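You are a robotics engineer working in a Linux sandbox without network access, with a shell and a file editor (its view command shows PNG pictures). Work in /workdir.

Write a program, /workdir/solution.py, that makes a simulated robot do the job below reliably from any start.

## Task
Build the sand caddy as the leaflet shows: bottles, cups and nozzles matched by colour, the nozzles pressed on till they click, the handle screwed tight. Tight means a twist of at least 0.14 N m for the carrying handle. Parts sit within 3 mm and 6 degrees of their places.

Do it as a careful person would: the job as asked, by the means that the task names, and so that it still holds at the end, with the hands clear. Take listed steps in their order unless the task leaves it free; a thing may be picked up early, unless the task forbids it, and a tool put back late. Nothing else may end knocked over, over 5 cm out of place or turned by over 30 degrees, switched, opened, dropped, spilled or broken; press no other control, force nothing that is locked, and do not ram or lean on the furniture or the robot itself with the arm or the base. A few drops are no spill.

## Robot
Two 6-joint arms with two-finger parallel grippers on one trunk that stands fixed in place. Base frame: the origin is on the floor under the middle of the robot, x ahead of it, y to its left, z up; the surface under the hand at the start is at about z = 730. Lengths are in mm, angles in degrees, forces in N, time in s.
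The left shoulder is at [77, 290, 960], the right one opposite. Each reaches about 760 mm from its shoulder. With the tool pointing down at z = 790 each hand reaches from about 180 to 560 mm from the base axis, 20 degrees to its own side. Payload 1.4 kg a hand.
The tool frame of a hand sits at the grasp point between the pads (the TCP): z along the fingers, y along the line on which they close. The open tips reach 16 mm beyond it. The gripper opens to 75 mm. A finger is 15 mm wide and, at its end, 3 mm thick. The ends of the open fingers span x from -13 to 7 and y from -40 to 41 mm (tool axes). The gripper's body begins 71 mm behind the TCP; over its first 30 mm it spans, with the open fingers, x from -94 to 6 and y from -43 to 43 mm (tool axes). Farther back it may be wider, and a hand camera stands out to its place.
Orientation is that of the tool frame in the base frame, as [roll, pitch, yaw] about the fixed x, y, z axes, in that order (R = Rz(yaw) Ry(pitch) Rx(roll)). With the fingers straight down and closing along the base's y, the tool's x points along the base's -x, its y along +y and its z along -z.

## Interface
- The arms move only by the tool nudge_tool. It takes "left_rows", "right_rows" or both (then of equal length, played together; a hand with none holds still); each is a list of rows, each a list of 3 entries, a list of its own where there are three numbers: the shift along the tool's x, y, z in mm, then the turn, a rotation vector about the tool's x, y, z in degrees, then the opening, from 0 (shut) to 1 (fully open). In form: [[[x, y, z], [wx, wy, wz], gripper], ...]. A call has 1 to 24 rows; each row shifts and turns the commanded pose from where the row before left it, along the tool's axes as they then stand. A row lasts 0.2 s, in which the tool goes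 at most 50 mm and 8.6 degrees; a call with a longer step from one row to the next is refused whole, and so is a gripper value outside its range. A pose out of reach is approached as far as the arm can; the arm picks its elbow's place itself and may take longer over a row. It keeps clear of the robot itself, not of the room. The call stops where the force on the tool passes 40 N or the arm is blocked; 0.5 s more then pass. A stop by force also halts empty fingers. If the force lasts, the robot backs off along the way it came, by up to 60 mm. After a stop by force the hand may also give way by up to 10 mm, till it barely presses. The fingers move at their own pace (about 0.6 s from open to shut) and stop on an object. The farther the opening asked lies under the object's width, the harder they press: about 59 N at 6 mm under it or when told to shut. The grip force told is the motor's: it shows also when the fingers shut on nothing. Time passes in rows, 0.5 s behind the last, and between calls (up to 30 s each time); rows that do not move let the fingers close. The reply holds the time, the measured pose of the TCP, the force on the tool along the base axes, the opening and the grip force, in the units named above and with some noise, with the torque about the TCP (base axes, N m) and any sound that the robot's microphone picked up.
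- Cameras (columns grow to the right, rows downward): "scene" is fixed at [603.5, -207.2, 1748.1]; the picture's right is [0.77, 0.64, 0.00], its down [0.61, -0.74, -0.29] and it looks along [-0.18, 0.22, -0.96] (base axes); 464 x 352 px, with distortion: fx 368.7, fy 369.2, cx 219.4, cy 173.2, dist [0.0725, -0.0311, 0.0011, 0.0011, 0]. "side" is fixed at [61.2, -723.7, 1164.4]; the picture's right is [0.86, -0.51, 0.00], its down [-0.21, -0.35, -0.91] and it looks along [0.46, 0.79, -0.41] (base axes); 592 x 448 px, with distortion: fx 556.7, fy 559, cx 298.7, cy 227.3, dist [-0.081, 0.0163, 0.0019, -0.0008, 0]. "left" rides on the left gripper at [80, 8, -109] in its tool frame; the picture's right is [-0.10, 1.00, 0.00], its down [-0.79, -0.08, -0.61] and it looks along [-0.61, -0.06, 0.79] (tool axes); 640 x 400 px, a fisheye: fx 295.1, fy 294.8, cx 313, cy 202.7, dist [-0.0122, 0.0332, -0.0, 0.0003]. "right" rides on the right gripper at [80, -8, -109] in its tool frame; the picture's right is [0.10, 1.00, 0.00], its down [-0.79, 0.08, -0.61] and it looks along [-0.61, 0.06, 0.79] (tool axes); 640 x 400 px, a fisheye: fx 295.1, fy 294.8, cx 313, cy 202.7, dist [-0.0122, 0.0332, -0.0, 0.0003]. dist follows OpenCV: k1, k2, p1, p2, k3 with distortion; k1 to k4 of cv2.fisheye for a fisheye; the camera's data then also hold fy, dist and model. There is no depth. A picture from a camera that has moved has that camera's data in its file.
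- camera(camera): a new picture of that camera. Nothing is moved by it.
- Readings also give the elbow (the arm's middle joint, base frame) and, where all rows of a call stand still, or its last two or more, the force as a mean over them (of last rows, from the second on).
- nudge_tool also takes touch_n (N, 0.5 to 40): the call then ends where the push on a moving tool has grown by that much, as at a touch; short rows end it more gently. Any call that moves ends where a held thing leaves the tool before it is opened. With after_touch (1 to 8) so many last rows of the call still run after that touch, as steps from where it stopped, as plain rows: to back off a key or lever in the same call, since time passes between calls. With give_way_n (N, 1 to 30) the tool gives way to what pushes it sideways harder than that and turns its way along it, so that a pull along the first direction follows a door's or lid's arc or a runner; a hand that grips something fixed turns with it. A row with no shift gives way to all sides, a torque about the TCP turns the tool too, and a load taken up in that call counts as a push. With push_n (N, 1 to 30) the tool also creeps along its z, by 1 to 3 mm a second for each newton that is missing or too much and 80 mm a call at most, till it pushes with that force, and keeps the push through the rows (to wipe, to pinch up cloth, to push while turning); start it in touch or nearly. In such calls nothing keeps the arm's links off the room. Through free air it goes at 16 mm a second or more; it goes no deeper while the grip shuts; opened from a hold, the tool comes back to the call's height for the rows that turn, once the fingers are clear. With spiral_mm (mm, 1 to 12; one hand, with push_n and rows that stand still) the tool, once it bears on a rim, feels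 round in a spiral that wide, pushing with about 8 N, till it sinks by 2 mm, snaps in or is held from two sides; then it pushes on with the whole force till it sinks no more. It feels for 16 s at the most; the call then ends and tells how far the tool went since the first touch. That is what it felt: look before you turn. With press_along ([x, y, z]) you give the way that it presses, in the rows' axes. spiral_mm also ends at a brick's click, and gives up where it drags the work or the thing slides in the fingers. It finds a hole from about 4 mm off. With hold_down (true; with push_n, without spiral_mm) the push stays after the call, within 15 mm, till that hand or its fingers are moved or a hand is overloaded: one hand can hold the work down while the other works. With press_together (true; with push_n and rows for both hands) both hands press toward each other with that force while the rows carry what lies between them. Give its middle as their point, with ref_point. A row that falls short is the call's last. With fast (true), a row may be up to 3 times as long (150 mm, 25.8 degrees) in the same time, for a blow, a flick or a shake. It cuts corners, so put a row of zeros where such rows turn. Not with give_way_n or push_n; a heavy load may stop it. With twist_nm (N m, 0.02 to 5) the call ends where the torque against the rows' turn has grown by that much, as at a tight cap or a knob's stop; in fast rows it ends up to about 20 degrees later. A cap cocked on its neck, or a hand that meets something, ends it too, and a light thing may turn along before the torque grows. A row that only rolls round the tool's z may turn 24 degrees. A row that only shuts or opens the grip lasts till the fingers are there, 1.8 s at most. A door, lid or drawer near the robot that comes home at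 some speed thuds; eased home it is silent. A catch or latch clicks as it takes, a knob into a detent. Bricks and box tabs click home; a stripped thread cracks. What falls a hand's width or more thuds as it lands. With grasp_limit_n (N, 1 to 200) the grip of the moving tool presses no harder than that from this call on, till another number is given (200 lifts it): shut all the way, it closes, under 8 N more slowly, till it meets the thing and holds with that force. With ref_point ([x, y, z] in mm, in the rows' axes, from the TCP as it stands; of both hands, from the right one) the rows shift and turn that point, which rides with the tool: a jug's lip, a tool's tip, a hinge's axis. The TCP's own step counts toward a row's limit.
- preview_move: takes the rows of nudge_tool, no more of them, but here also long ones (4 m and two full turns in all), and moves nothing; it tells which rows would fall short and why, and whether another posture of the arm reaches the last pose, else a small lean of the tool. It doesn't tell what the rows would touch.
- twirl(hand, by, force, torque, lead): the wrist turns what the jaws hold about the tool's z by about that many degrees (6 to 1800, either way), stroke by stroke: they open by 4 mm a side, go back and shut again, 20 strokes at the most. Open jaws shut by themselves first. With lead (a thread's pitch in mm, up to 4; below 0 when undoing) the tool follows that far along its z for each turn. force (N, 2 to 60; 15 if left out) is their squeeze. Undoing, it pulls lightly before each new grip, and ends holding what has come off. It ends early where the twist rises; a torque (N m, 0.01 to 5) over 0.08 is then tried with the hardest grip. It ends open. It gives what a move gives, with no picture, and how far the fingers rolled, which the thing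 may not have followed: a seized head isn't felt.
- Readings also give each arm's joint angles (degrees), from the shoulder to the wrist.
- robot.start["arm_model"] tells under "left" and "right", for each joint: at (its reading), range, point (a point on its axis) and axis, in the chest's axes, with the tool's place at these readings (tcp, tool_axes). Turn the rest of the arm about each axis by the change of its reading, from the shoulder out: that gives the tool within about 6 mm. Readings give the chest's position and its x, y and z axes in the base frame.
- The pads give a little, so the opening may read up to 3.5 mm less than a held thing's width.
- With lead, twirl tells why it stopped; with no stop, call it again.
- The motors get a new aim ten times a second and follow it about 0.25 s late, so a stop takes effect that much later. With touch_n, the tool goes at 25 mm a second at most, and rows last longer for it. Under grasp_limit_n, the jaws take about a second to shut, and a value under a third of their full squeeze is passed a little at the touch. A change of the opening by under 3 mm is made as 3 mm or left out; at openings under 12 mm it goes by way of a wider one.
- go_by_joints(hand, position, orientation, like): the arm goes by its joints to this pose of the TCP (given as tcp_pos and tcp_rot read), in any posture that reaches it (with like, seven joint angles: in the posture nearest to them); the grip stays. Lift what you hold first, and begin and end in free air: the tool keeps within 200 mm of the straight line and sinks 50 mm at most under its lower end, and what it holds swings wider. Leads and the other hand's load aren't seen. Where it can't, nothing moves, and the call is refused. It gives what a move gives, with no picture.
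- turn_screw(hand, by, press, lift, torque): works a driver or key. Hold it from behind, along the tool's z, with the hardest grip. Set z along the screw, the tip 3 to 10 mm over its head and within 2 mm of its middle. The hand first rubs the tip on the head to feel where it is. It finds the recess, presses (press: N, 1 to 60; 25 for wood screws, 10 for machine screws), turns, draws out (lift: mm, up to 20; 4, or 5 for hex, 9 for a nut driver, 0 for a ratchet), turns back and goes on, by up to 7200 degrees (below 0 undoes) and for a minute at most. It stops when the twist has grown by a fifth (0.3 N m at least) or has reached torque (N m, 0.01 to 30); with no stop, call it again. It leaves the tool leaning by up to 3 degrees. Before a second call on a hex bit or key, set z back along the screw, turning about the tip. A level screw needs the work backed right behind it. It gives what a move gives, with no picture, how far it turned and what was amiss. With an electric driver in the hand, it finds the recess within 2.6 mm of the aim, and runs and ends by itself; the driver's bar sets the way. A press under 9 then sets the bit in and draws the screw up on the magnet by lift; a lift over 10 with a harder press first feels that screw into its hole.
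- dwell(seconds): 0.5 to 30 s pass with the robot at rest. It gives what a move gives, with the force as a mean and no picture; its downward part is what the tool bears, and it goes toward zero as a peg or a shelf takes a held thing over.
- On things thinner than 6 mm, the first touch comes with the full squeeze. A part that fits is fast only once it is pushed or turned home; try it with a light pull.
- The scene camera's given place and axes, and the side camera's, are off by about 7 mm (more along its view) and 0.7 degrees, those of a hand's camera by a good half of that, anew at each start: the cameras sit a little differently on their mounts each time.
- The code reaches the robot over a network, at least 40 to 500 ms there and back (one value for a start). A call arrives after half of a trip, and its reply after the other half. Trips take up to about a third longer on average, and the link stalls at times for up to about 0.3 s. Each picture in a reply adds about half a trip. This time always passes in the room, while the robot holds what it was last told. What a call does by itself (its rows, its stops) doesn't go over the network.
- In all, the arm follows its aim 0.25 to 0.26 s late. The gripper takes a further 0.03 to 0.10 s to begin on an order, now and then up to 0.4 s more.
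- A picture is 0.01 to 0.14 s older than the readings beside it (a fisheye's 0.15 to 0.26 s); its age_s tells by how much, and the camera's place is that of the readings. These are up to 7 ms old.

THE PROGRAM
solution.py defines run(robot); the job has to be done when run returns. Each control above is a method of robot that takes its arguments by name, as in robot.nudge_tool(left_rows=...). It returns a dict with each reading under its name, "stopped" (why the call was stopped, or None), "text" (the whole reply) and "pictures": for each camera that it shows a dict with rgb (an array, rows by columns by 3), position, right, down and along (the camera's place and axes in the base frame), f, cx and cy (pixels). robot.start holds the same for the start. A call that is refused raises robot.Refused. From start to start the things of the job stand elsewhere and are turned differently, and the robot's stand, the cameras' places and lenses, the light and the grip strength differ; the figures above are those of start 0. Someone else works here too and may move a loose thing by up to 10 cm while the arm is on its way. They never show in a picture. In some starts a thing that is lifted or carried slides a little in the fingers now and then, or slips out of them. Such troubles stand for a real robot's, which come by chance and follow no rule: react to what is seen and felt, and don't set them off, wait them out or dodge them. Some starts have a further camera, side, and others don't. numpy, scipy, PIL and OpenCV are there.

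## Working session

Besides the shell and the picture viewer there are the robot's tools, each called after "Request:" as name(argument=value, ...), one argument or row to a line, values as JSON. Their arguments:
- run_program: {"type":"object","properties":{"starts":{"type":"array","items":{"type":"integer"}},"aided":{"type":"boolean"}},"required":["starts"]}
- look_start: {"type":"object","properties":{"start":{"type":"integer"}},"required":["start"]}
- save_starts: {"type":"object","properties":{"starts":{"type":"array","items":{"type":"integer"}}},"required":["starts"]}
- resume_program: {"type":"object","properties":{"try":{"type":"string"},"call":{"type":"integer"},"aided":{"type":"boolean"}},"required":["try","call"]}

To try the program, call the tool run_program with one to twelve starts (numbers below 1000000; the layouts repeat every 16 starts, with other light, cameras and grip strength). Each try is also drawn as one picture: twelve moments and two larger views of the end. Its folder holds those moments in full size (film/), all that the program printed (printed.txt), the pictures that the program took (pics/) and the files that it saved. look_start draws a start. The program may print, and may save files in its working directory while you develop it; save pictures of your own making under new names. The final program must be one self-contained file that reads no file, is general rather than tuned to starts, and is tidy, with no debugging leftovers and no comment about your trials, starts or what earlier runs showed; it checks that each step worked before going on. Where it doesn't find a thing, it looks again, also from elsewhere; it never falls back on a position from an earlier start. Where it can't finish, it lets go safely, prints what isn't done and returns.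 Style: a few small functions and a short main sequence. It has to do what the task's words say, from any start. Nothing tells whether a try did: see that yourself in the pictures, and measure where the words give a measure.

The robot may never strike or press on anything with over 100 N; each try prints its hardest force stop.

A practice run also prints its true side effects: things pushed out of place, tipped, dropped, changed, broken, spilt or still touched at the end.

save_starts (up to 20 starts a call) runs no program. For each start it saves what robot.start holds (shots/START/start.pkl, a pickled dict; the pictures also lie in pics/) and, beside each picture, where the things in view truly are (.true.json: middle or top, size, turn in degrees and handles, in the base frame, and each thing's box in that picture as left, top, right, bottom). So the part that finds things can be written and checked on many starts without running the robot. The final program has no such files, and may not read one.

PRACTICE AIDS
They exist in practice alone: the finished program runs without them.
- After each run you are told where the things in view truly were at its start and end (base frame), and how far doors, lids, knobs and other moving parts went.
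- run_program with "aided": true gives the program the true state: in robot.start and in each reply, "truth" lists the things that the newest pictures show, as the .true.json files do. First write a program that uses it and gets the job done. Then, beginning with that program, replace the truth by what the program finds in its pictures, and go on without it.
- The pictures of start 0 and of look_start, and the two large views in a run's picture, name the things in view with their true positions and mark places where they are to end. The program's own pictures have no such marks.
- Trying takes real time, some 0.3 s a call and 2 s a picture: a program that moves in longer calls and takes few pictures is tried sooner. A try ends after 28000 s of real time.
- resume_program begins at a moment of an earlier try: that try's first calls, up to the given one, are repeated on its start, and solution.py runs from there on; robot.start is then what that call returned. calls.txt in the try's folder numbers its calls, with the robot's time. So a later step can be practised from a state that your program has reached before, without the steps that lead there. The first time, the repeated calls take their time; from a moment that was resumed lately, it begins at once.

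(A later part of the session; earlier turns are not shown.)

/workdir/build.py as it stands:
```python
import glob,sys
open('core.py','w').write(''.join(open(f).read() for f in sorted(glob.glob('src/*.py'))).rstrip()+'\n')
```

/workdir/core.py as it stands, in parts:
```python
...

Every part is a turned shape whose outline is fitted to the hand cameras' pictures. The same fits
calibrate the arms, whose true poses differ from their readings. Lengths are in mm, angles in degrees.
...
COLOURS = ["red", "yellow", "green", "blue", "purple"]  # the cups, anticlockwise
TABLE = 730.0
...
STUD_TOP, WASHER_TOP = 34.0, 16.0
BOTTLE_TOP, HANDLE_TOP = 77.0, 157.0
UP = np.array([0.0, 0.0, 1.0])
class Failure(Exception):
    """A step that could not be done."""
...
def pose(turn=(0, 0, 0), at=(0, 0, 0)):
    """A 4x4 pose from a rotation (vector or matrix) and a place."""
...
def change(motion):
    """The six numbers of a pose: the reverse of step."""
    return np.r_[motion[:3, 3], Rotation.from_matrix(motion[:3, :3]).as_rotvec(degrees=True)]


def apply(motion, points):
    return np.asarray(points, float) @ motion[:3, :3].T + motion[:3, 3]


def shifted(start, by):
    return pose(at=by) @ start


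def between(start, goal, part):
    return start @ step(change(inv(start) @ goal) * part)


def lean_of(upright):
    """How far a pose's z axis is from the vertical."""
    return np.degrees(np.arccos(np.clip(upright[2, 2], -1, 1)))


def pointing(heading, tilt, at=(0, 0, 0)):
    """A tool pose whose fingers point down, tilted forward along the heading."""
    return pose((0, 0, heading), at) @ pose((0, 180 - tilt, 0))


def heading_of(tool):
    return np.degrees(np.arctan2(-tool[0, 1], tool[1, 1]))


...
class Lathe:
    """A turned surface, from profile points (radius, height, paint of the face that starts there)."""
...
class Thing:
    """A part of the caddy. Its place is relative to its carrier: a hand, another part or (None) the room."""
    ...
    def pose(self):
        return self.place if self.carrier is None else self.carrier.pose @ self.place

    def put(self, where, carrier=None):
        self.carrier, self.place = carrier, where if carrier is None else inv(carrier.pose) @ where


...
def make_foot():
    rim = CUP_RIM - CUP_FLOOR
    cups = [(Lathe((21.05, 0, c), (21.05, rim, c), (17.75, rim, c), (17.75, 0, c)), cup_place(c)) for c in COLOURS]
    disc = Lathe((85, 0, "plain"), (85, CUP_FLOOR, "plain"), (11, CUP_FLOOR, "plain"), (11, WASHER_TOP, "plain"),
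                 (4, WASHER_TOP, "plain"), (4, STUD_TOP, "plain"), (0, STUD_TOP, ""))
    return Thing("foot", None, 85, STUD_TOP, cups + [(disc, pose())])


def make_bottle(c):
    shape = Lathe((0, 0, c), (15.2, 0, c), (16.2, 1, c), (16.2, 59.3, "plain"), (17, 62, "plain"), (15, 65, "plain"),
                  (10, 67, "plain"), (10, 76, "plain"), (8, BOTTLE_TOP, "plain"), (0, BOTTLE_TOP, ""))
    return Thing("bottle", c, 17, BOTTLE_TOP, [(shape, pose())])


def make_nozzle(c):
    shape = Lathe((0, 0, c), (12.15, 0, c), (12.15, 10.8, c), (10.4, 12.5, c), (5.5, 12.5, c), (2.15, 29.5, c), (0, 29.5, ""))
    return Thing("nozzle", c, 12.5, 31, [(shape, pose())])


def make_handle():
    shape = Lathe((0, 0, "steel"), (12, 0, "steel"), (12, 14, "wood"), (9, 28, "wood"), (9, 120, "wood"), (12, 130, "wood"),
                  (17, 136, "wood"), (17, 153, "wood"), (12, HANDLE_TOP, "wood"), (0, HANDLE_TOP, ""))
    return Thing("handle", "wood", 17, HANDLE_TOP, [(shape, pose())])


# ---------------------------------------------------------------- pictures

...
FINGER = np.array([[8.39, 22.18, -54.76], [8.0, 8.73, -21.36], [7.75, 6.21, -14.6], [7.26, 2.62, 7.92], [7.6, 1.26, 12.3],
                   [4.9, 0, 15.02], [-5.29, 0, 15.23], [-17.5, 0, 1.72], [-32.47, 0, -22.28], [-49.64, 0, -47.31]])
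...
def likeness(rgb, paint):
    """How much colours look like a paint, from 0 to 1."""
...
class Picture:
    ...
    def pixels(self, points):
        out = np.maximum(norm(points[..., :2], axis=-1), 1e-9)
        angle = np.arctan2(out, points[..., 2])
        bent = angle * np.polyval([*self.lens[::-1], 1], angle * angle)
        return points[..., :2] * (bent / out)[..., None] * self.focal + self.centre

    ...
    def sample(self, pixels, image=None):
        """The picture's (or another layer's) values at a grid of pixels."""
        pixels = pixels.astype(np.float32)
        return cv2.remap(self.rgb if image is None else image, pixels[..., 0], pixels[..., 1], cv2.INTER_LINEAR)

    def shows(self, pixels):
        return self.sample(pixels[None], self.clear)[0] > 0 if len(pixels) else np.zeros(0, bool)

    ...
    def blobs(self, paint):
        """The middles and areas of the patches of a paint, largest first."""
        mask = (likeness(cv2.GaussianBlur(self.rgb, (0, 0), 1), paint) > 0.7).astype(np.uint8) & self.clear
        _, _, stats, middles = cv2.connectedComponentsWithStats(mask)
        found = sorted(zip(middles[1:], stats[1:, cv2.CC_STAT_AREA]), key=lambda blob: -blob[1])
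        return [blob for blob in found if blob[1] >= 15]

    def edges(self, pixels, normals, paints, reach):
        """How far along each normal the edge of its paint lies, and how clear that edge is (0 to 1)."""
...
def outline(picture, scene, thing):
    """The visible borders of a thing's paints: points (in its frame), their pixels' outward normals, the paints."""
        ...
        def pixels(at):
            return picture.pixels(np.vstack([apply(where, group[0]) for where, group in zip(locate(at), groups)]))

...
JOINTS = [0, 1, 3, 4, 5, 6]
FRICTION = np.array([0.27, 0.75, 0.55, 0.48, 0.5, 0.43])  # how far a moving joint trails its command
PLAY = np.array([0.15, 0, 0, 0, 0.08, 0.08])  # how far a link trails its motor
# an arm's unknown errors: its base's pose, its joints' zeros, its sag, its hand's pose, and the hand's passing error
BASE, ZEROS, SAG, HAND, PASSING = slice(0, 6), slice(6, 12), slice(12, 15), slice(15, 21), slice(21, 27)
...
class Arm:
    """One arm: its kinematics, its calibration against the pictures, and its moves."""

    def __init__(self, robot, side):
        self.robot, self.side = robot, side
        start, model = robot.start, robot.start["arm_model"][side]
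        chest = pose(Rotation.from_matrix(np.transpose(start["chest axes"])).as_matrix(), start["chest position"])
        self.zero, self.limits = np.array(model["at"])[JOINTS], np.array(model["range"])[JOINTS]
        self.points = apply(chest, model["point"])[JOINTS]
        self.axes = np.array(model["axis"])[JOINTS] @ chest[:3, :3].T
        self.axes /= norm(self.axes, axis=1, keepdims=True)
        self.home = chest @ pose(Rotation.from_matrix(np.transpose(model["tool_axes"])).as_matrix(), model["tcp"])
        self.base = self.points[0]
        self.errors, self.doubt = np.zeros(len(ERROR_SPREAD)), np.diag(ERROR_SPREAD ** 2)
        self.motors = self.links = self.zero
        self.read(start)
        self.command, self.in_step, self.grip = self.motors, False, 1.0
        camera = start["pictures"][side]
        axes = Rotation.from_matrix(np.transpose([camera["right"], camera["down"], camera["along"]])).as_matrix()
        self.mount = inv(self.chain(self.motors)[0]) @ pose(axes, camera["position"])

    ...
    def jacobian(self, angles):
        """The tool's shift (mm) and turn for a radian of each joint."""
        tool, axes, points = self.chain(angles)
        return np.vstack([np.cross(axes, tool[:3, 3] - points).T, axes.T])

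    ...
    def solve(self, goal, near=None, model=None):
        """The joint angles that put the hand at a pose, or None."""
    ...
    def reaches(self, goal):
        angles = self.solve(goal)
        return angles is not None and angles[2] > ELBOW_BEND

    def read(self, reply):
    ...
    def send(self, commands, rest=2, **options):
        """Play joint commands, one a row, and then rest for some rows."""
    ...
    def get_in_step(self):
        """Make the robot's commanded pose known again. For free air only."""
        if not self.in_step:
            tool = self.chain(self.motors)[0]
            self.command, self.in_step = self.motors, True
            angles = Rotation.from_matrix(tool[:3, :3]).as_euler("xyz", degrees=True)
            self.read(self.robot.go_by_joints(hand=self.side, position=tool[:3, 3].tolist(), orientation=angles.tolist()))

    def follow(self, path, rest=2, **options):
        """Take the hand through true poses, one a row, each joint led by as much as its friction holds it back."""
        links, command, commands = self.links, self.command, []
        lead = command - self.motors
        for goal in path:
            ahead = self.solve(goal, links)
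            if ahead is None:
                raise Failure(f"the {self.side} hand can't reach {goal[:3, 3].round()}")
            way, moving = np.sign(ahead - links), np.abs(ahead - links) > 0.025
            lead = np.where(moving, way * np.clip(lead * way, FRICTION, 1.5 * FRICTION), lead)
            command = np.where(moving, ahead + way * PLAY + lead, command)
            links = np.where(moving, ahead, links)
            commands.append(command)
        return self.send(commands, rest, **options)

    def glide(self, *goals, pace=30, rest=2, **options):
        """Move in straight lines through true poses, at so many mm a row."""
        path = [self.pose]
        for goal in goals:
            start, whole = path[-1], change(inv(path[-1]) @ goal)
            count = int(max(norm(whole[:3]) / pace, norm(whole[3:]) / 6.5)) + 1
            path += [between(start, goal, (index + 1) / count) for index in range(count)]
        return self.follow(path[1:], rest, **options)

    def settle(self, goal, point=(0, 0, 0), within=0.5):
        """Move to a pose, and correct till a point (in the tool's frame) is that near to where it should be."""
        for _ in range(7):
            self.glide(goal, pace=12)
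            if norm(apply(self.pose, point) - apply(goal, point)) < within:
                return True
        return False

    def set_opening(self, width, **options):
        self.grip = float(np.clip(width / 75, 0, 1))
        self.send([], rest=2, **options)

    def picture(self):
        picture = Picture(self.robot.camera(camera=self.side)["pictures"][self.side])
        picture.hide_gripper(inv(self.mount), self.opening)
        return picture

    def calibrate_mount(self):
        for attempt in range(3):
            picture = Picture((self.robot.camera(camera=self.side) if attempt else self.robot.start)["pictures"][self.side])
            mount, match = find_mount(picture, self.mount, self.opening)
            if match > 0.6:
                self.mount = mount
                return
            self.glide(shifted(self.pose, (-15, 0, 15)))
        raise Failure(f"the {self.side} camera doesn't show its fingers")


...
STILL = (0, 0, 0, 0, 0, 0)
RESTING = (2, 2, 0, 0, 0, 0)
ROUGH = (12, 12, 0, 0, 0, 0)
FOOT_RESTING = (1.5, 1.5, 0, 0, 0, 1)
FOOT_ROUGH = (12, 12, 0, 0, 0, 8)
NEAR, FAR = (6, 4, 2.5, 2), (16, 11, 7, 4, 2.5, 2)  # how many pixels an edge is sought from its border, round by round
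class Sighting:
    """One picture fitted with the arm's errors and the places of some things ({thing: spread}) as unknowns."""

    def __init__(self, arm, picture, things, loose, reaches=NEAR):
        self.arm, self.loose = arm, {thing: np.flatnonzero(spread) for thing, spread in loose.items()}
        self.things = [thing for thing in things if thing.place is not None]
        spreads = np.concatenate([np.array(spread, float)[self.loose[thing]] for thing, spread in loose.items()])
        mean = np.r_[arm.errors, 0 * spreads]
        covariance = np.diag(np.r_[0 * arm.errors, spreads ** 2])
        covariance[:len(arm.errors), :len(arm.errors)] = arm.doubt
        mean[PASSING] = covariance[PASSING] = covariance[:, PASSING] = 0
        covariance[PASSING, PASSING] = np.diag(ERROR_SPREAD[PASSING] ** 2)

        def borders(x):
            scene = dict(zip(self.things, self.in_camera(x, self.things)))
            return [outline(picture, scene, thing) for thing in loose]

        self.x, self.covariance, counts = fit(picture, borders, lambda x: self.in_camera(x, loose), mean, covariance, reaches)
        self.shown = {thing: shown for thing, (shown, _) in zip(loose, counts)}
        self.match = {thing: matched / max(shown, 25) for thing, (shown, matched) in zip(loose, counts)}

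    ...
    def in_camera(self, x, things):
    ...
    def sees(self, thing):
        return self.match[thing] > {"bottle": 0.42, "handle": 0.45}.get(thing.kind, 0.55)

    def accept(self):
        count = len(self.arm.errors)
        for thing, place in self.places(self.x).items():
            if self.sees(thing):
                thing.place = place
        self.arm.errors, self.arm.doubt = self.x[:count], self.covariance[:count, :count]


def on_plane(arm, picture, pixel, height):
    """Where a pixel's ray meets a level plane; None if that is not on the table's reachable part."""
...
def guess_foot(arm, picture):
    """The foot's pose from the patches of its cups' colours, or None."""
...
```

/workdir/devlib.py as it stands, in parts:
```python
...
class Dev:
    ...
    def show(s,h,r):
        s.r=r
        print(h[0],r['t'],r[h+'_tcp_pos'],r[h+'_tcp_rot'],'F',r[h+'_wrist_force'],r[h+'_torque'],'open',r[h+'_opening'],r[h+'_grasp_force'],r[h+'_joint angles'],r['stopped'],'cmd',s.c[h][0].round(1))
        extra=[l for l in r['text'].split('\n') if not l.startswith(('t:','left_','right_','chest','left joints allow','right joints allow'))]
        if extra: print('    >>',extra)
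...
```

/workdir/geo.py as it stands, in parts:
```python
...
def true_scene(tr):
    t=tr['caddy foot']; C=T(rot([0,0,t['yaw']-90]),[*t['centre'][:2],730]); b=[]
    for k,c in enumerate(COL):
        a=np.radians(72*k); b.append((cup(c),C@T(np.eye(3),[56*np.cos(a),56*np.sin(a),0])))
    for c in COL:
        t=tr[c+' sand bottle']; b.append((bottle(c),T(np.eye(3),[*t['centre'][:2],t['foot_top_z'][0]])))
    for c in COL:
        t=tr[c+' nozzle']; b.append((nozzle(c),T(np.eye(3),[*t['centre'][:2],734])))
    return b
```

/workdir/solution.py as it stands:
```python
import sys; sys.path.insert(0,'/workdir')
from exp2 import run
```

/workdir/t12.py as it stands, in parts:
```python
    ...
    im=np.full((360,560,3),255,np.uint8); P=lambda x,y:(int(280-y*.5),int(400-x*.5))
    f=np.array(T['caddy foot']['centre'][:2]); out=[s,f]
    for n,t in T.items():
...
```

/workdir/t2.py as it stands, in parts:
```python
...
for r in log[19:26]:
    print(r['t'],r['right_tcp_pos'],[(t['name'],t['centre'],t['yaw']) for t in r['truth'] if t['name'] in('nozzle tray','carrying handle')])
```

View /workdir/pics/m.png

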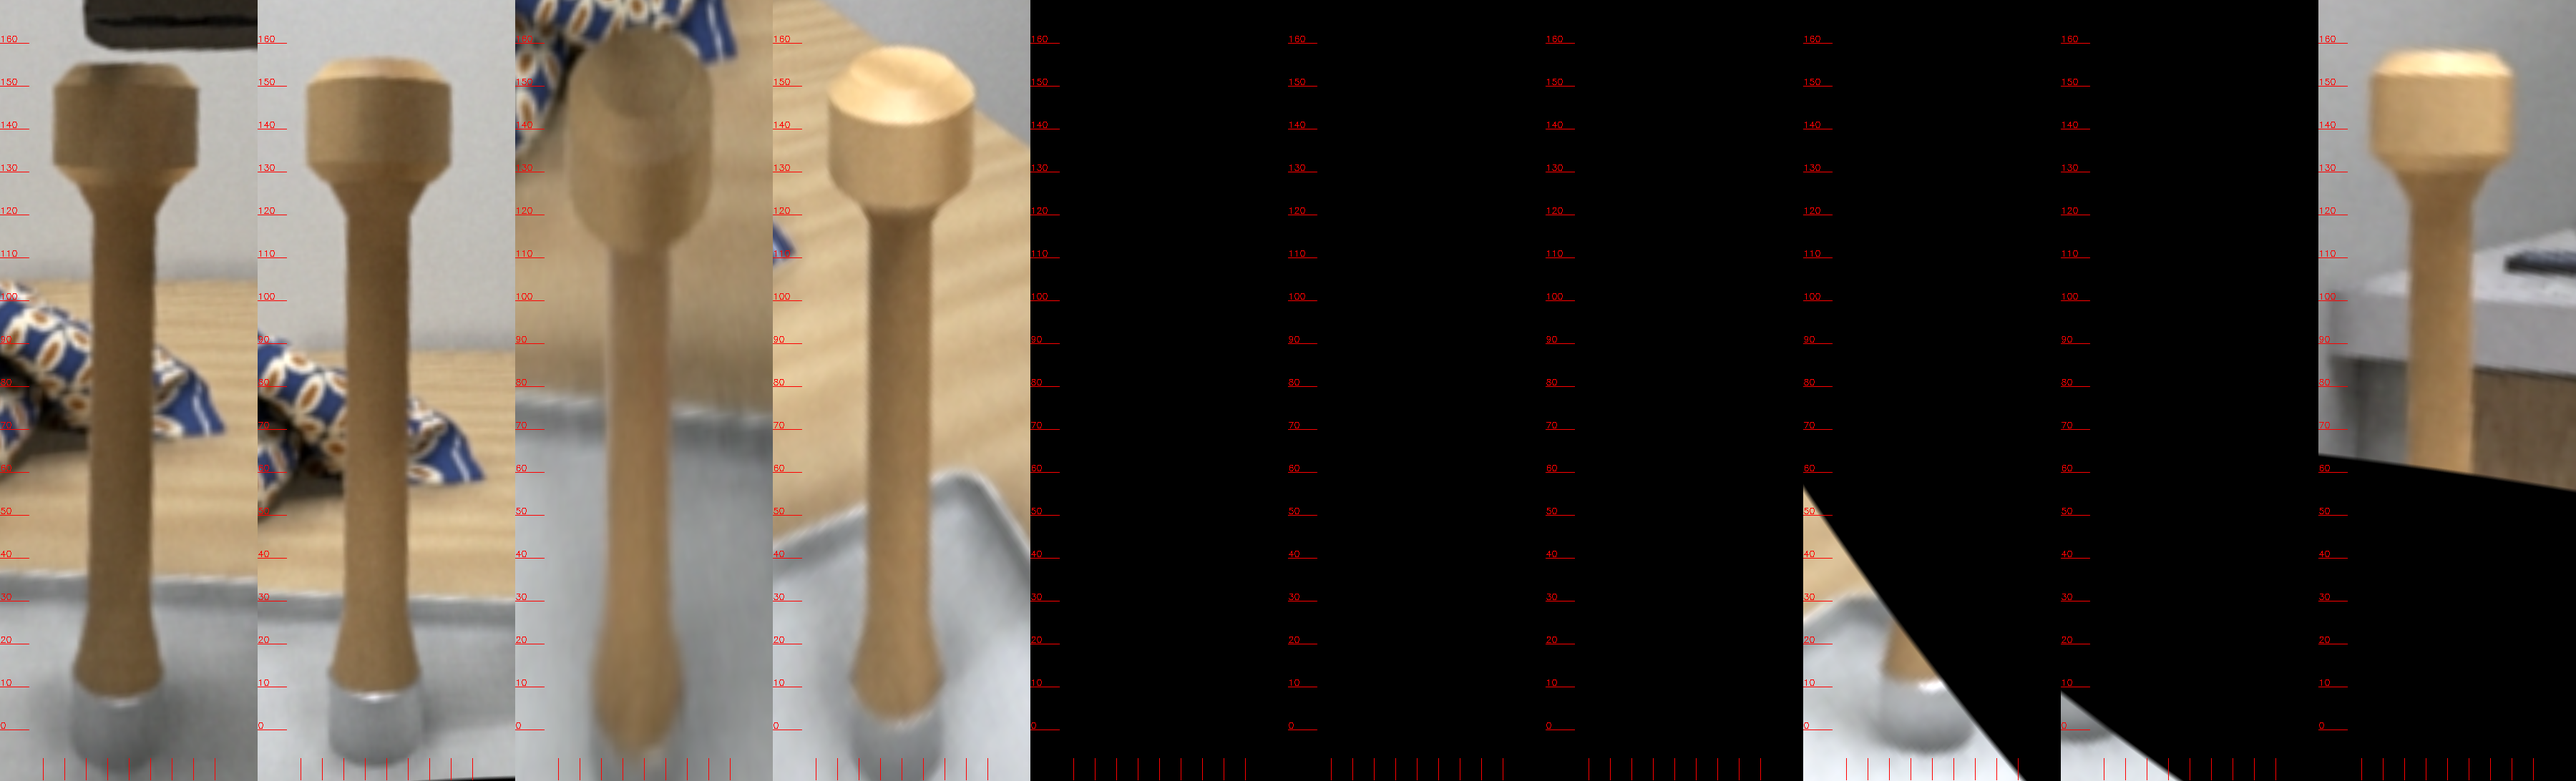

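```bash
cd /workdir && python3 - <<'E'
import re
p='src/a_geometry.py'; s=open(p).read()
i=s.index('def make_handle')
s=s[:i]+'''def make_handle():
    shape = Lathe((0, 0, "plain"), (11, 0, "plain"), (11, 14, "plain"), (10.5, 14, "wood"), (7.4, 29, "wood"), (7.4, 121, "wood"),
                  (11, 129, "wood"), (17, 133, "wood"), (17, 152, "wood"), (12, HANDLE_TOP, "wood"), (0, HANDLE_TOP, ""))
    return Thing("handle", "wood", 17, HANDLE_TOP, [(shape, pose())])


'''
open(p,'w').write(s)

p='src/c_arm.py'; s=open(p).read()
s=s.replace('''FRICTION = np.array([0.27, 0.75, 0.55, 0.48, 0.5, 0.43])  # how far a moving joint trails its command
''','''FRICTION = np.array([0.27, 0.8, 0.65, 0.5, 0.45, 0.38])  # how far a moving joint trails its command
STIFFNESS = np.radians([80, 80, 80, 13, 13, 13])  # N m for a degree of trailing
''')
s=s.replace('''    def __init__(self, robot, side):
        self.robot, self.side = robot, side
''','''    def __init__(self, robot, side, things):
        self.robot, self.side, self.things = robot, side, things
''')
i=s.index('    def follow(self'); j=s.index('    def glide(self')
s=s[:i]+'''    def follow(self, path, rest=2, **options):
        """Take the hand through true poses, one a row, each joint led by as much as its friction holds it back."""
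        links, commands = self.links, []
        lead = np.clip(self.command - links, -1.5 * FRICTION - PLAY, 1.5 * FRICTION + PLAY)
        for goal in path:
            ahead = self.solve(goal, links)
            if ahead is None:
                raise Failure(f"the {self.side} hand can't reach {goal[:3, 3].round()}")
            lead = lead + (np.sign(ahead - links) * (FRICTION + PLAY) - lead) * (1 - np.exp(-np.abs(ahead - links) / 0.7))
            commands.append(ahead + lead)
            links = ahead
        return self.send(commands, rest, **options)

    def lead_for(self, force, point):
        """How far the command must lead the joints to press with a force at a point (in the tool's frame)."""
        here = apply(self.pose, point)
        slopes = np.array([apply(self.true(self.links + 0.1 * unit), point) - here for unit in np.eye(6)]) / np.radians(0.1)
        return slopes @ force / 1000 / STIFFNESS

'''+s[j:]
i=s.index('    def settle(self'); j=s.index('    def set_opening(self')
s=s[:i]+'''    def settle(self, goal, point=(0, 0, 0), within=1.5):
        """Correct till a point (in the tool's frame) is that near to where the goal pose has it."""
        for _ in range(4):
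            if norm(apply(self.pose, point) - apply(goal, point)) > within:
                self.glide(goal, pace=12, rest=1)

    def relax(self):
        """Take all push out of the joints."""
        self.send([self.motors], rest=1)

'''+s[j:]
s=s.replace('''    def calibrate_mount(self):''','''    def look(self, loose, reaches=None):
        sighting = Sighting(self, self.picture(), loose, reaches or NEAR)
        sighting.accept()
        return sighting

    def bearing(self, point):
        return np.degrees(np.arctan2(point[1] - self.base[1], point[0] - self.base[0]))

    def within_reach(self, goal):
        """The pose, drawn toward the arm's base as far as it has to be."""
        inward = (self.base - goal[:3, 3]) * [1, 1, 0]
        for distance in range(0, 200, 8):
            nearer = shifted(goal, inward / norm(inward) * distance)
            if self.reaches(nearer):
                return nearer
        raise Failure(f"the {self.side} hand can't get near {goal[:3, 3].round()}")

    def calibrate_mount(self):''')
open(p,'w').write(s)

p='src/d_scene.py'; s=open(p).read()
s=s.replace('def __init__(self, arm, picture, things, loose, reaches=NEAR):','def __init__(self, arm, picture, loose, reaches=NEAR):')
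s=s.replace('for thing in things if thing.place is not None]','for thing in arm.things if thing.place is not None]')
s=s.replace('''RESTING = (2, 2, 0, 0, 0, 0)
ROUGH = (12, 12, 0, 0, 0, 0)
''','''RESTING = (2, 2, 0.5, 0, 0, 0)
ROUGH = (12, 12, 2, 0, 0, 0)
SEATED = (0.5, 0.5, 0, 0, 0, 0)
HELD = (2, 0.4, 1, 0.4, 3, 0)
''')
s+='''def colour_patches(arm, picture, thing):
    """Poses in which a thing may stand, judged by the patches of its colour."""
    points = [on_plane(arm, picture, middle, TABLE + 0.4 * thing.height) for middle, _ in picture.blobs(thing.colour)[:8]]
    return [pose(at=(*point[:2], TABLE + 3)) for point in points if point is not None]


def shaft_edges(arm, picture, handle):
    """Poses in which the handle may stand, judged by the contrast along both its sides."""
    back, profile = inv(arm.pose @ arm.mount), handle.surfaces[0][0].points
    heights = np.linspace(20, 145, 12)
    radii = np.interp(heights, profile[:, 1], profile[:, 0])[:, None]
    feet = np.array([(x, y, TABLE + 3) for x in range(200, 660, 4) for y in range(-600, 200, 3)], np.float32)
    middles = apply(back, feet[:, None] + heights[:, None] * UP)
    across = np.cross(middles, back[:3, 2])
    across /= norm(across, axis=2, keepdims=True)
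    score = 1
    for side in (-1, 1):
        inner, outer = (picture.pixels(middles + side * (radii + by) * across) for by in (-2.5, 2.5))
        shown = picture.sample(inner, picture.clear) & picture.sample(outer, picture.clear)
        inner, outer = picture.sample(inner), picture.sample(outer)
        score = score * (np.minimum(norm(inner - outer, axis=2), 30) * likeness(inner, "wood") * shown).mean(1)
    poses = []
    for _ in range(3):
        poses.append(pose(at=feet[score.argmax()]))
        score = score * (norm(feet - feet[score.argmax()], axis=1) > 25)
    return poses


def spot(arm, picture, thing):
    """Place a loose thing by a picture: where it was, or else anywhere. Tells whether it shows."""
    known = thing.place
    if known is not None:
        sighting = Sighting(arm, picture, {thing: RESTING}, FAR)
        if sighting.sees(thing):
            sighting.accept()
            return True
    others = [other for other in arm.things if other is not thing and other.place is not None]
    best, best_place = None, known
    for guess in (shaft_edges if thing.kind == "handle" else colour_patches)(arm, picture, thing):
        if all(norm((other.pose - guess)[:2, 3]) > other.radius for other in others):
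            thing.put(guess)
            sighting = Sighting(arm, picture, {thing: ROUGH}, FAR)
            if sighting.sees(thing) and (best is None or sighting.match[thing] > best.match[thing]):
                best, best_place = sighting, guess
    thing.place = best_place
    if best:
        best.accept()
    return best is not None


'''
open(p,'w').write(s)

open('src/e_handling.py','w').write('''# ---------------------------------------------------------------- moving among the things

def block(low, high, spacing=16):
    axes = [np.linspace(a, b, int((b - a) / spacing) + 2) for a, b in zip(low, high)]
    return np.stack(np.meshgrid(*axes), -1).reshape(-1, 3)


# the hand's rails, body, motor, camera and camera boom
HAND_BULK = np.vstack([block((-94, -75, -95), (8, 75, -62)), block((-90, -45, -240), (0, 45, -95), 25),
                       block((62, -26, -128), (98, 26, -92)), block((0, -10, -130), (62, 10, -110))])
BLADE = np.linspace(FINGER, np.roll(FINGER, 1, axis=0), 4).reshape(-1, 3)
GRIP_HEIGHT = {"bottle": 58, "nozzle": 19.5, "handle": 146}  # where the grasp point goes, above the thing's bottom
LIFT = {"bottle": 90, "nozzle": 40, "handle": 25}  # how far a thing is lifted straight up


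def clearance(arm, tool, opening, ignored=None):
    """How far the hand at a pose, with its load, stays from the other things."""
    blade = BLADE + [0, opening / 2, 0]
    points = [HAND_BULK, blade, blade * [1, -1, 1]]
    for load in arm.things:
        if load.carrier is arm:
            points.append(apply(load.place, block((-0.8 * load.radius,) * 2 + (0,), (0.8 * load.radius,) * 2 + (load.height,))))
    points, least = apply(tool, np.vstack(points)), np.inf
    for thing in arm.things:
        if thing.place is not None and thing.carrier is not arm and thing is not ignored:
            local = apply(inv(thing.pose), points)
            gaps = np.c_[norm(local[:, :2], axis=1) - thing.radius, np.maximum(local[:, 2] - thing.height, -local[:, 2])]
            least = min(least, (norm(np.maximum(gaps, 0), axis=1) + np.minimum(gaps.max(1), 0)).min())
    return least


def travel(arm, goal, floor=0):
    """Go up, across and down to a pose, as low as the things on the way allow, but not under the floor."""
    arm.get_in_step()
    start = arm.pose
    for height in np.arange(max(start[2, 3], goal[2, 3], floor), TABLE + 330, 15):
        ends = [arm.within_reach(shifted(end, UP * (height - end[2, 3]))) for end in (start, goal)]
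        gaps = [clearance(arm, between(*ends, part), arm.opening) for part in np.linspace(0, 1, 25)]
        if min(gaps) >= min(20, gaps[0] - 2, gaps[-1] - 2) > 5:
            break
    if not arm.glide(*[end for end in ends if min(norm((end - other)[:3, 3]) for other in (start, goal)) > 3], goal, pace=40):
        raise Failure(f"the {arm.side} hand was stopped on its way: {arm.reply['stopped']}")


def view(arm, point, height, tilt=15, turn=0):
    """A hand pose at a height above the table from which the camera looks at a point just beyond the fingertips."""
    tool = pointing(arm.bearing(point) + turn, tilt, (*point[:2], TABLE + height))
    return arm.within_reach(shifted(tool, tool[:3, 0] * [1, 1, 0] * 0.35 * height))


def best_grasp(arm, thing):
    """The hand pose for taking a thing: clear of the others, within reach and as plain as can be."""
    point = apply(thing.pose, UP * GRIP_HEIGHT[thing.kind])
    rated = []
    for tilt in (10, 15, 20, 25, 30):
        for turn in range(-80, 81, 20):
            tool = pointing(arm.bearing(point) + turn, tilt, point)
            gap = min(clearance(arm, shifted(tool, UP * up), 2 * thing.radius + 18, thing) for up in (0, 25, 50))
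            rated.append((min(gap, 18) - 0.3 * tilt - 0.05 * abs(turn), tool))
    for _, tool in sorted(rated, key=lambda pair: -pair[0]):
        if arm.reaches(tool) and arm.reaches(shifted(tool, UP * LIFT[thing.kind])):
            return tool
    raise Failure(f"the {thing.name} is out of reach")


def holding(thing, at, heading):
    """The hand pose that has the held thing upright with its bottom at a point."""
    hand = inv(thing.place)
    return pose((0, 0, heading - heading_of(hand)), at) @ hand


''')
E
cat > dev.py <<'E'
"""Development hooks: logs every call, keeps the truth, draws the fits."""
import numpy as np, pickle, cv2, os, time, core
from core import *
np.set_printoptions(precision=2,suppress=True,linewidth=220)
LOG=open('dev.txt','a',buffering=1)
def log(*a): print(*a,file=LOG)
class Spy:
    def __init__(s,robot): s.r=robot; s.start=robot.start; s.Refused=robot.Refused; s.truth={}; s.n=0; s.note(robot.start); s.t=robot.start.get('t',0); s.pic=None
    def note(s,r):
        for t in r.get('truth') or []: s.truth[t['name']]=t
    def __getattr__(s,name):
        def call(**kw):
            r=getattr(s.r,name)(**kw); s.note(r); s.n+=1; s.t=r.get('t',s.t)
            if name=='camera': s.pic=r['pictures']; return r
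            extra=[l for l in r['text'].split('\n') if not l.startswith(('t:','left_','right_','chest','left joints allow','right joints allow'))]
            if extra or r['stopped']: log('   !!',s.n,name,r['stopped'],extra)
            return r
        return call
    def true(s,thing):
        n={'foot':'caddy foot','handle':'carrying handle'}.get(thing.name,thing.name.replace('bottle','sand bottle')); t=s.truth.get(n)
        return t and (t['centre'],t['yaw'],t['tilt'],t['foot_top_z'])
_init=Sighting.__init__; count=[0]; DRAW=[True]
def init(self,arm,picture,loose,reaches=NEAR):
    t0=time.process_time(); _init(self,arm,picture,loose,reaches); count[0]+=1
    mv=self.x[27:]
    log(f'   fit {count[0]} call {getattr(arm.robot,"n",0)}',' '.join(f'{t.name}:{self.match[t]:.2f}/{self.shown[t]}' for t in loose),'moved',mv if len(mv)<16 else '','pass',self.x[PASSING][:3],f'{time.process_time()-t0:.1f}s')
    if DRAW[0]:
        im=cv2.resize(np.clip(picture.rgb,0,255).astype(np.uint8)[...,::-1],None,fx=2,fy=2,interpolation=cv2.INTER_CUBIC)
        scene=dict(zip(self.things,self.in_camera(self.x,self.things)))
        for t in loose:
            p,n,pa=outline(picture,scene,t)
            if not len(p): continue
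            uv=picture.pixels(apply(scene[t],p)); off,w=picture.edges(uv,n,pa,2)
            for u,o,ww in zip(uv,off,w): cv2.circle(im,tuple(((u+.5)*2-.5).round().astype(int).tolist()),1,(255,255,255) if ww>0 and abs(o)<1.1 else (0,0,255),-1)
        os.makedirs('fit',exist_ok=True); cv2.imwrite(f'fit/{count[0]:03d}.jpg',im,[cv2.IMWRITE_JPEG_QUALITY,85])
Sighting.__init__=init
def state(arm,tag=''):
    p=arm.pose; log(f'{tag} call {arm.robot.n} t={arm.robot.t} {arm.side} at',p[:3,3],'head',round(heading_of(p),1),'tilt',round(180-lean_of(p),1),'lead',arm.command-arm.motors,'F',arm.force,'T',arm.torque,'open',arm.opening,arm.squeeze)
_glide=Arm.glide
def glide(self,*goals,**kw):
    r=_glide(self,*goals,**kw); log('   glide call',self.robot.n,'t',self.robot.t,'to',goals[-1][:3,3],'miss',self.pose[:3,3]-goals[-1][:3,3],'dq',self.links-self.solve(goals[-1])); return r
Arm.glide=glide
def save(arms,tag):
    robot=arms[0].robot
    for a in arms: a.robot=None
    pickle.dump((robot.n,arms),open(f'{tag}.pkl','wb'))
    for a in arms: a.robot=robot
    log('SAVED',tag,'call',robot.n,'t',robot.t)
def load(robot,path):
    robot.n,arms=pickle.load(open('/workdir/runs/'+path+'.pkl','rb'))
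    for a in arms: a.robot=robot
    return arms
E
cat > exp3.py <<'E'
from dev import *
def calibrate(arm,foot):
    sg=1 if arm.side=='left' else -1
    arm.calibrate_mount()
    c=np.array([470,0,0]) if foot.place is None else foot.pose[:3,3]
    travel(arm,view(arm,c,230,10),TABLE+230)
    pic=arm.picture(); g=guess_foot(arm,pic)
    if foot.place is None: foot.put(g)
    else: arm.errors[BASE]=change(pose(at=-arm.base)@foot.pose@inv(g)@pose(at=arm.base))
    Sighting(arm,pic,{foot:STILL},FAR).accept()
    for height,tilt,turn in[(130,15,35),(90,30,0),(130,15,-35)]:
        travel(arm,view(arm,foot.pose[:3,3],height,tilt,turn)); arm.look({foot:STILL},FAR)
    log('errors',arm.errors)
def drag(arm,foot):
    c=foot.pose[:3,3]; arm.grip=22/75
    for tilt in (15,20,25,30,35):
        g=pointing(arm.bearing(c),tilt,c+UP*(WASHER_TOP+7)); g=shifted(g,-g[:3,2]*12)
        if arm.reaches(shifted(g,UP*30)): break
    travel(arm,shifted(g,UP*30)); arm.look({foot:FOOT_RESTING}); g=shifted(g,foot.pose[:3,3]-c)
    arm.glide(g,pace=12); arm.settle(g); arm.set_opening(0); state(arm,'gripped'); arm.relax()
    g=arm.pose; c=foot.pose[:3,3].copy(); stud=apply(inv(g),c+UP*25)
    for target in([295,c[1]],[295,np.clip(c[1],-60,50)]):
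        for k in range(10):
            here=apply(arm.pose,stud); way=np.r_[target,c[2]+25]-here
            if norm(way[:2])<8: break
            way*=min(1,60/norm(way)); goal=shifted(g,here+way-c-UP*25); path=[between(arm.pose,goal,p) for p in(.25,.5,.75,1)]
            lead=arm.command-arm.links; arm.send([arm.solve(p)+lead for p in path],rest=1); state(arm,'drag')
            log('    tau/lead',arm.jacobian(arm.motors).T@np.r_[arm.force/1000,arm.torque]/np.radians(arm.command-arm.motors))
    arm.relax(); state(arm,'relaxed'); foot.put(shifted(foot.pose,(apply(arm.pose,stud)-c)*[1,1,0])); arm.set_opening(22); arm.glide(shifted(arm.pose,UP*60))
    travel(arm,view(arm,foot.pose[:3,3],130)); pic=arm.picture(); foot.put(guess_foot(arm,pic)); Sighting(arm,pic,{foot:FOOT_ROUGH},FAR).accept(); log(foot.pose[:3,3],arm.robot.true(foot))
    travel(arm,view(arm,foot.pose[:3,3],90,10,30)); arm.look({foot:FOOT_RESTING})
def park(arm):
    sg=1 if arm.side=='left' else -1
    travel(arm,pointing(0,10,(300,sg*330,TABLE+240)),TABLE+240)
def survey(arm,things):
    sg=1 if arm.side=='left' else -1
    for c,h in(((480,sg*300),230),((280,sg*330),230)):
        if all(t.place is not None for t in things): break
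        travel(arm,view(arm,np.array(c),h,5),TABLE+230); pic=arm.picture()
        for t in things: log(t.name,spot(arm,pic,t),t.place is not None and t.place[:3,3],arm.robot.true(t))
def run(robot):
    robot=Spy(robot); foot=make_foot(); bottles=[make_bottle(c) for c in COLOURS]; nozzles=[make_nozzle(c) for c in COLOURS]; handle=make_handle()
    things=[foot,*bottles,*nozzles,handle]
    L=Arm(robot,'left',things); R=Arm(robot,'right',things)
    park(R); calibrate(L,foot); drag(L,foot); survey(L,bottles); park(L)
    calibrate(R,foot); survey(R,nozzles+[handle]); park(R)
    save([L,R],'ready')
E
python3 build.py; echo "import sys; sys.path.insert(0,'/workdir')
from exp3 import run" > solution.py; python3 -c "import core"
```

```text
(no output)
```

Request:
run_program(
  starts=[0],
  aided=true,
)

```text
start 0: the program ran to its end; ended at 72 s after 50 calls; force stops 0; side effects: none; picture: runs/008_start0/film.png
truly, at the start (base frame, mm): caddy foot middle [512.0, 38.0, 747.0], turned 28.0 degrees; red sand bottle middle [553.0, 227.0, 772.0], turned -140.0 degrees; yellow sand bottle middle [553.0, 415.0, 772.0], turned -65.0 degrees; green sand bottle middle [555.0, 321.0, 772.0], turned -90.0 degrees; blue sand bottle middle [295.0, 350.0, 768.0], turned 129.0 degrees; purple sand bottle middle [469.0, 275.0, 772.0], turned -65.0 degrees; red nozzle middle [532.0, -252.0, 749.0], turned -94.0 degrees; yellow nozzle middle [440.0, -332.0, 749.0], turned -94.0 degrees; green nozzle middle [454.0, -163.0, 749.0], turned -94.0 degrees; blue nozzle middle [448.0, -247.0, 749.0], turned -94.0 degrees; purple nozzle middle [536.0, -167.0, 749.0], turned -94.0 degrees; carrying handle middle [525.0, -347.0, 812.0], turned -94.0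 degrees; nozzle tray middle [492.0, -254.0, 738.0], turned -94.0 degrees; bottle tray middle [513.0, 321.0, 737.0], turned -90.0 degrees
truly, at the end (base frame, mm): caddy foot middle [295.0, 38.0, 747.0], turned 26.0 degrees; red sand bottle middle [553.0, 227.0, 772.0], turned -140.0 degrees; yellow sand bottle middle [553.0, 415.0, 772.0], turned -65.0 degrees; green sand bottle middle [555.0, 321.0, 772.0], turned -90.0 degrees; blue sand bottle middle [295.0, 350.0, 768.0], turned 129.0 degrees; purple sand bottle middle [469.0, 275.0, 772.0], turned -65.0 degrees; red nozzle middle [532.0, -252.0, 749.0], turned -94.0 degrees; yellow nozzle middle [440.0, -332.0, 749.0], turned -94.0 degrees; green nozzle middle [454.0, -163.0, 749.0], turned -94.0 degrees; blue nozzle middle [448.0, -247.0, 749.0], turned -94.0 degrees; purple nozzle middle [536.0, -167.0, 749.0], turned -94.0 degrees; carrying handle middle [525.0, -347.0, 812.0], turned -94.0 degrees; nozzle tray middle [492.0, -254.0, 738.0], turned -94.0 degrees; bottle tray middle [513.0, 321.0, 737.0], turned -90.0 degrees
```

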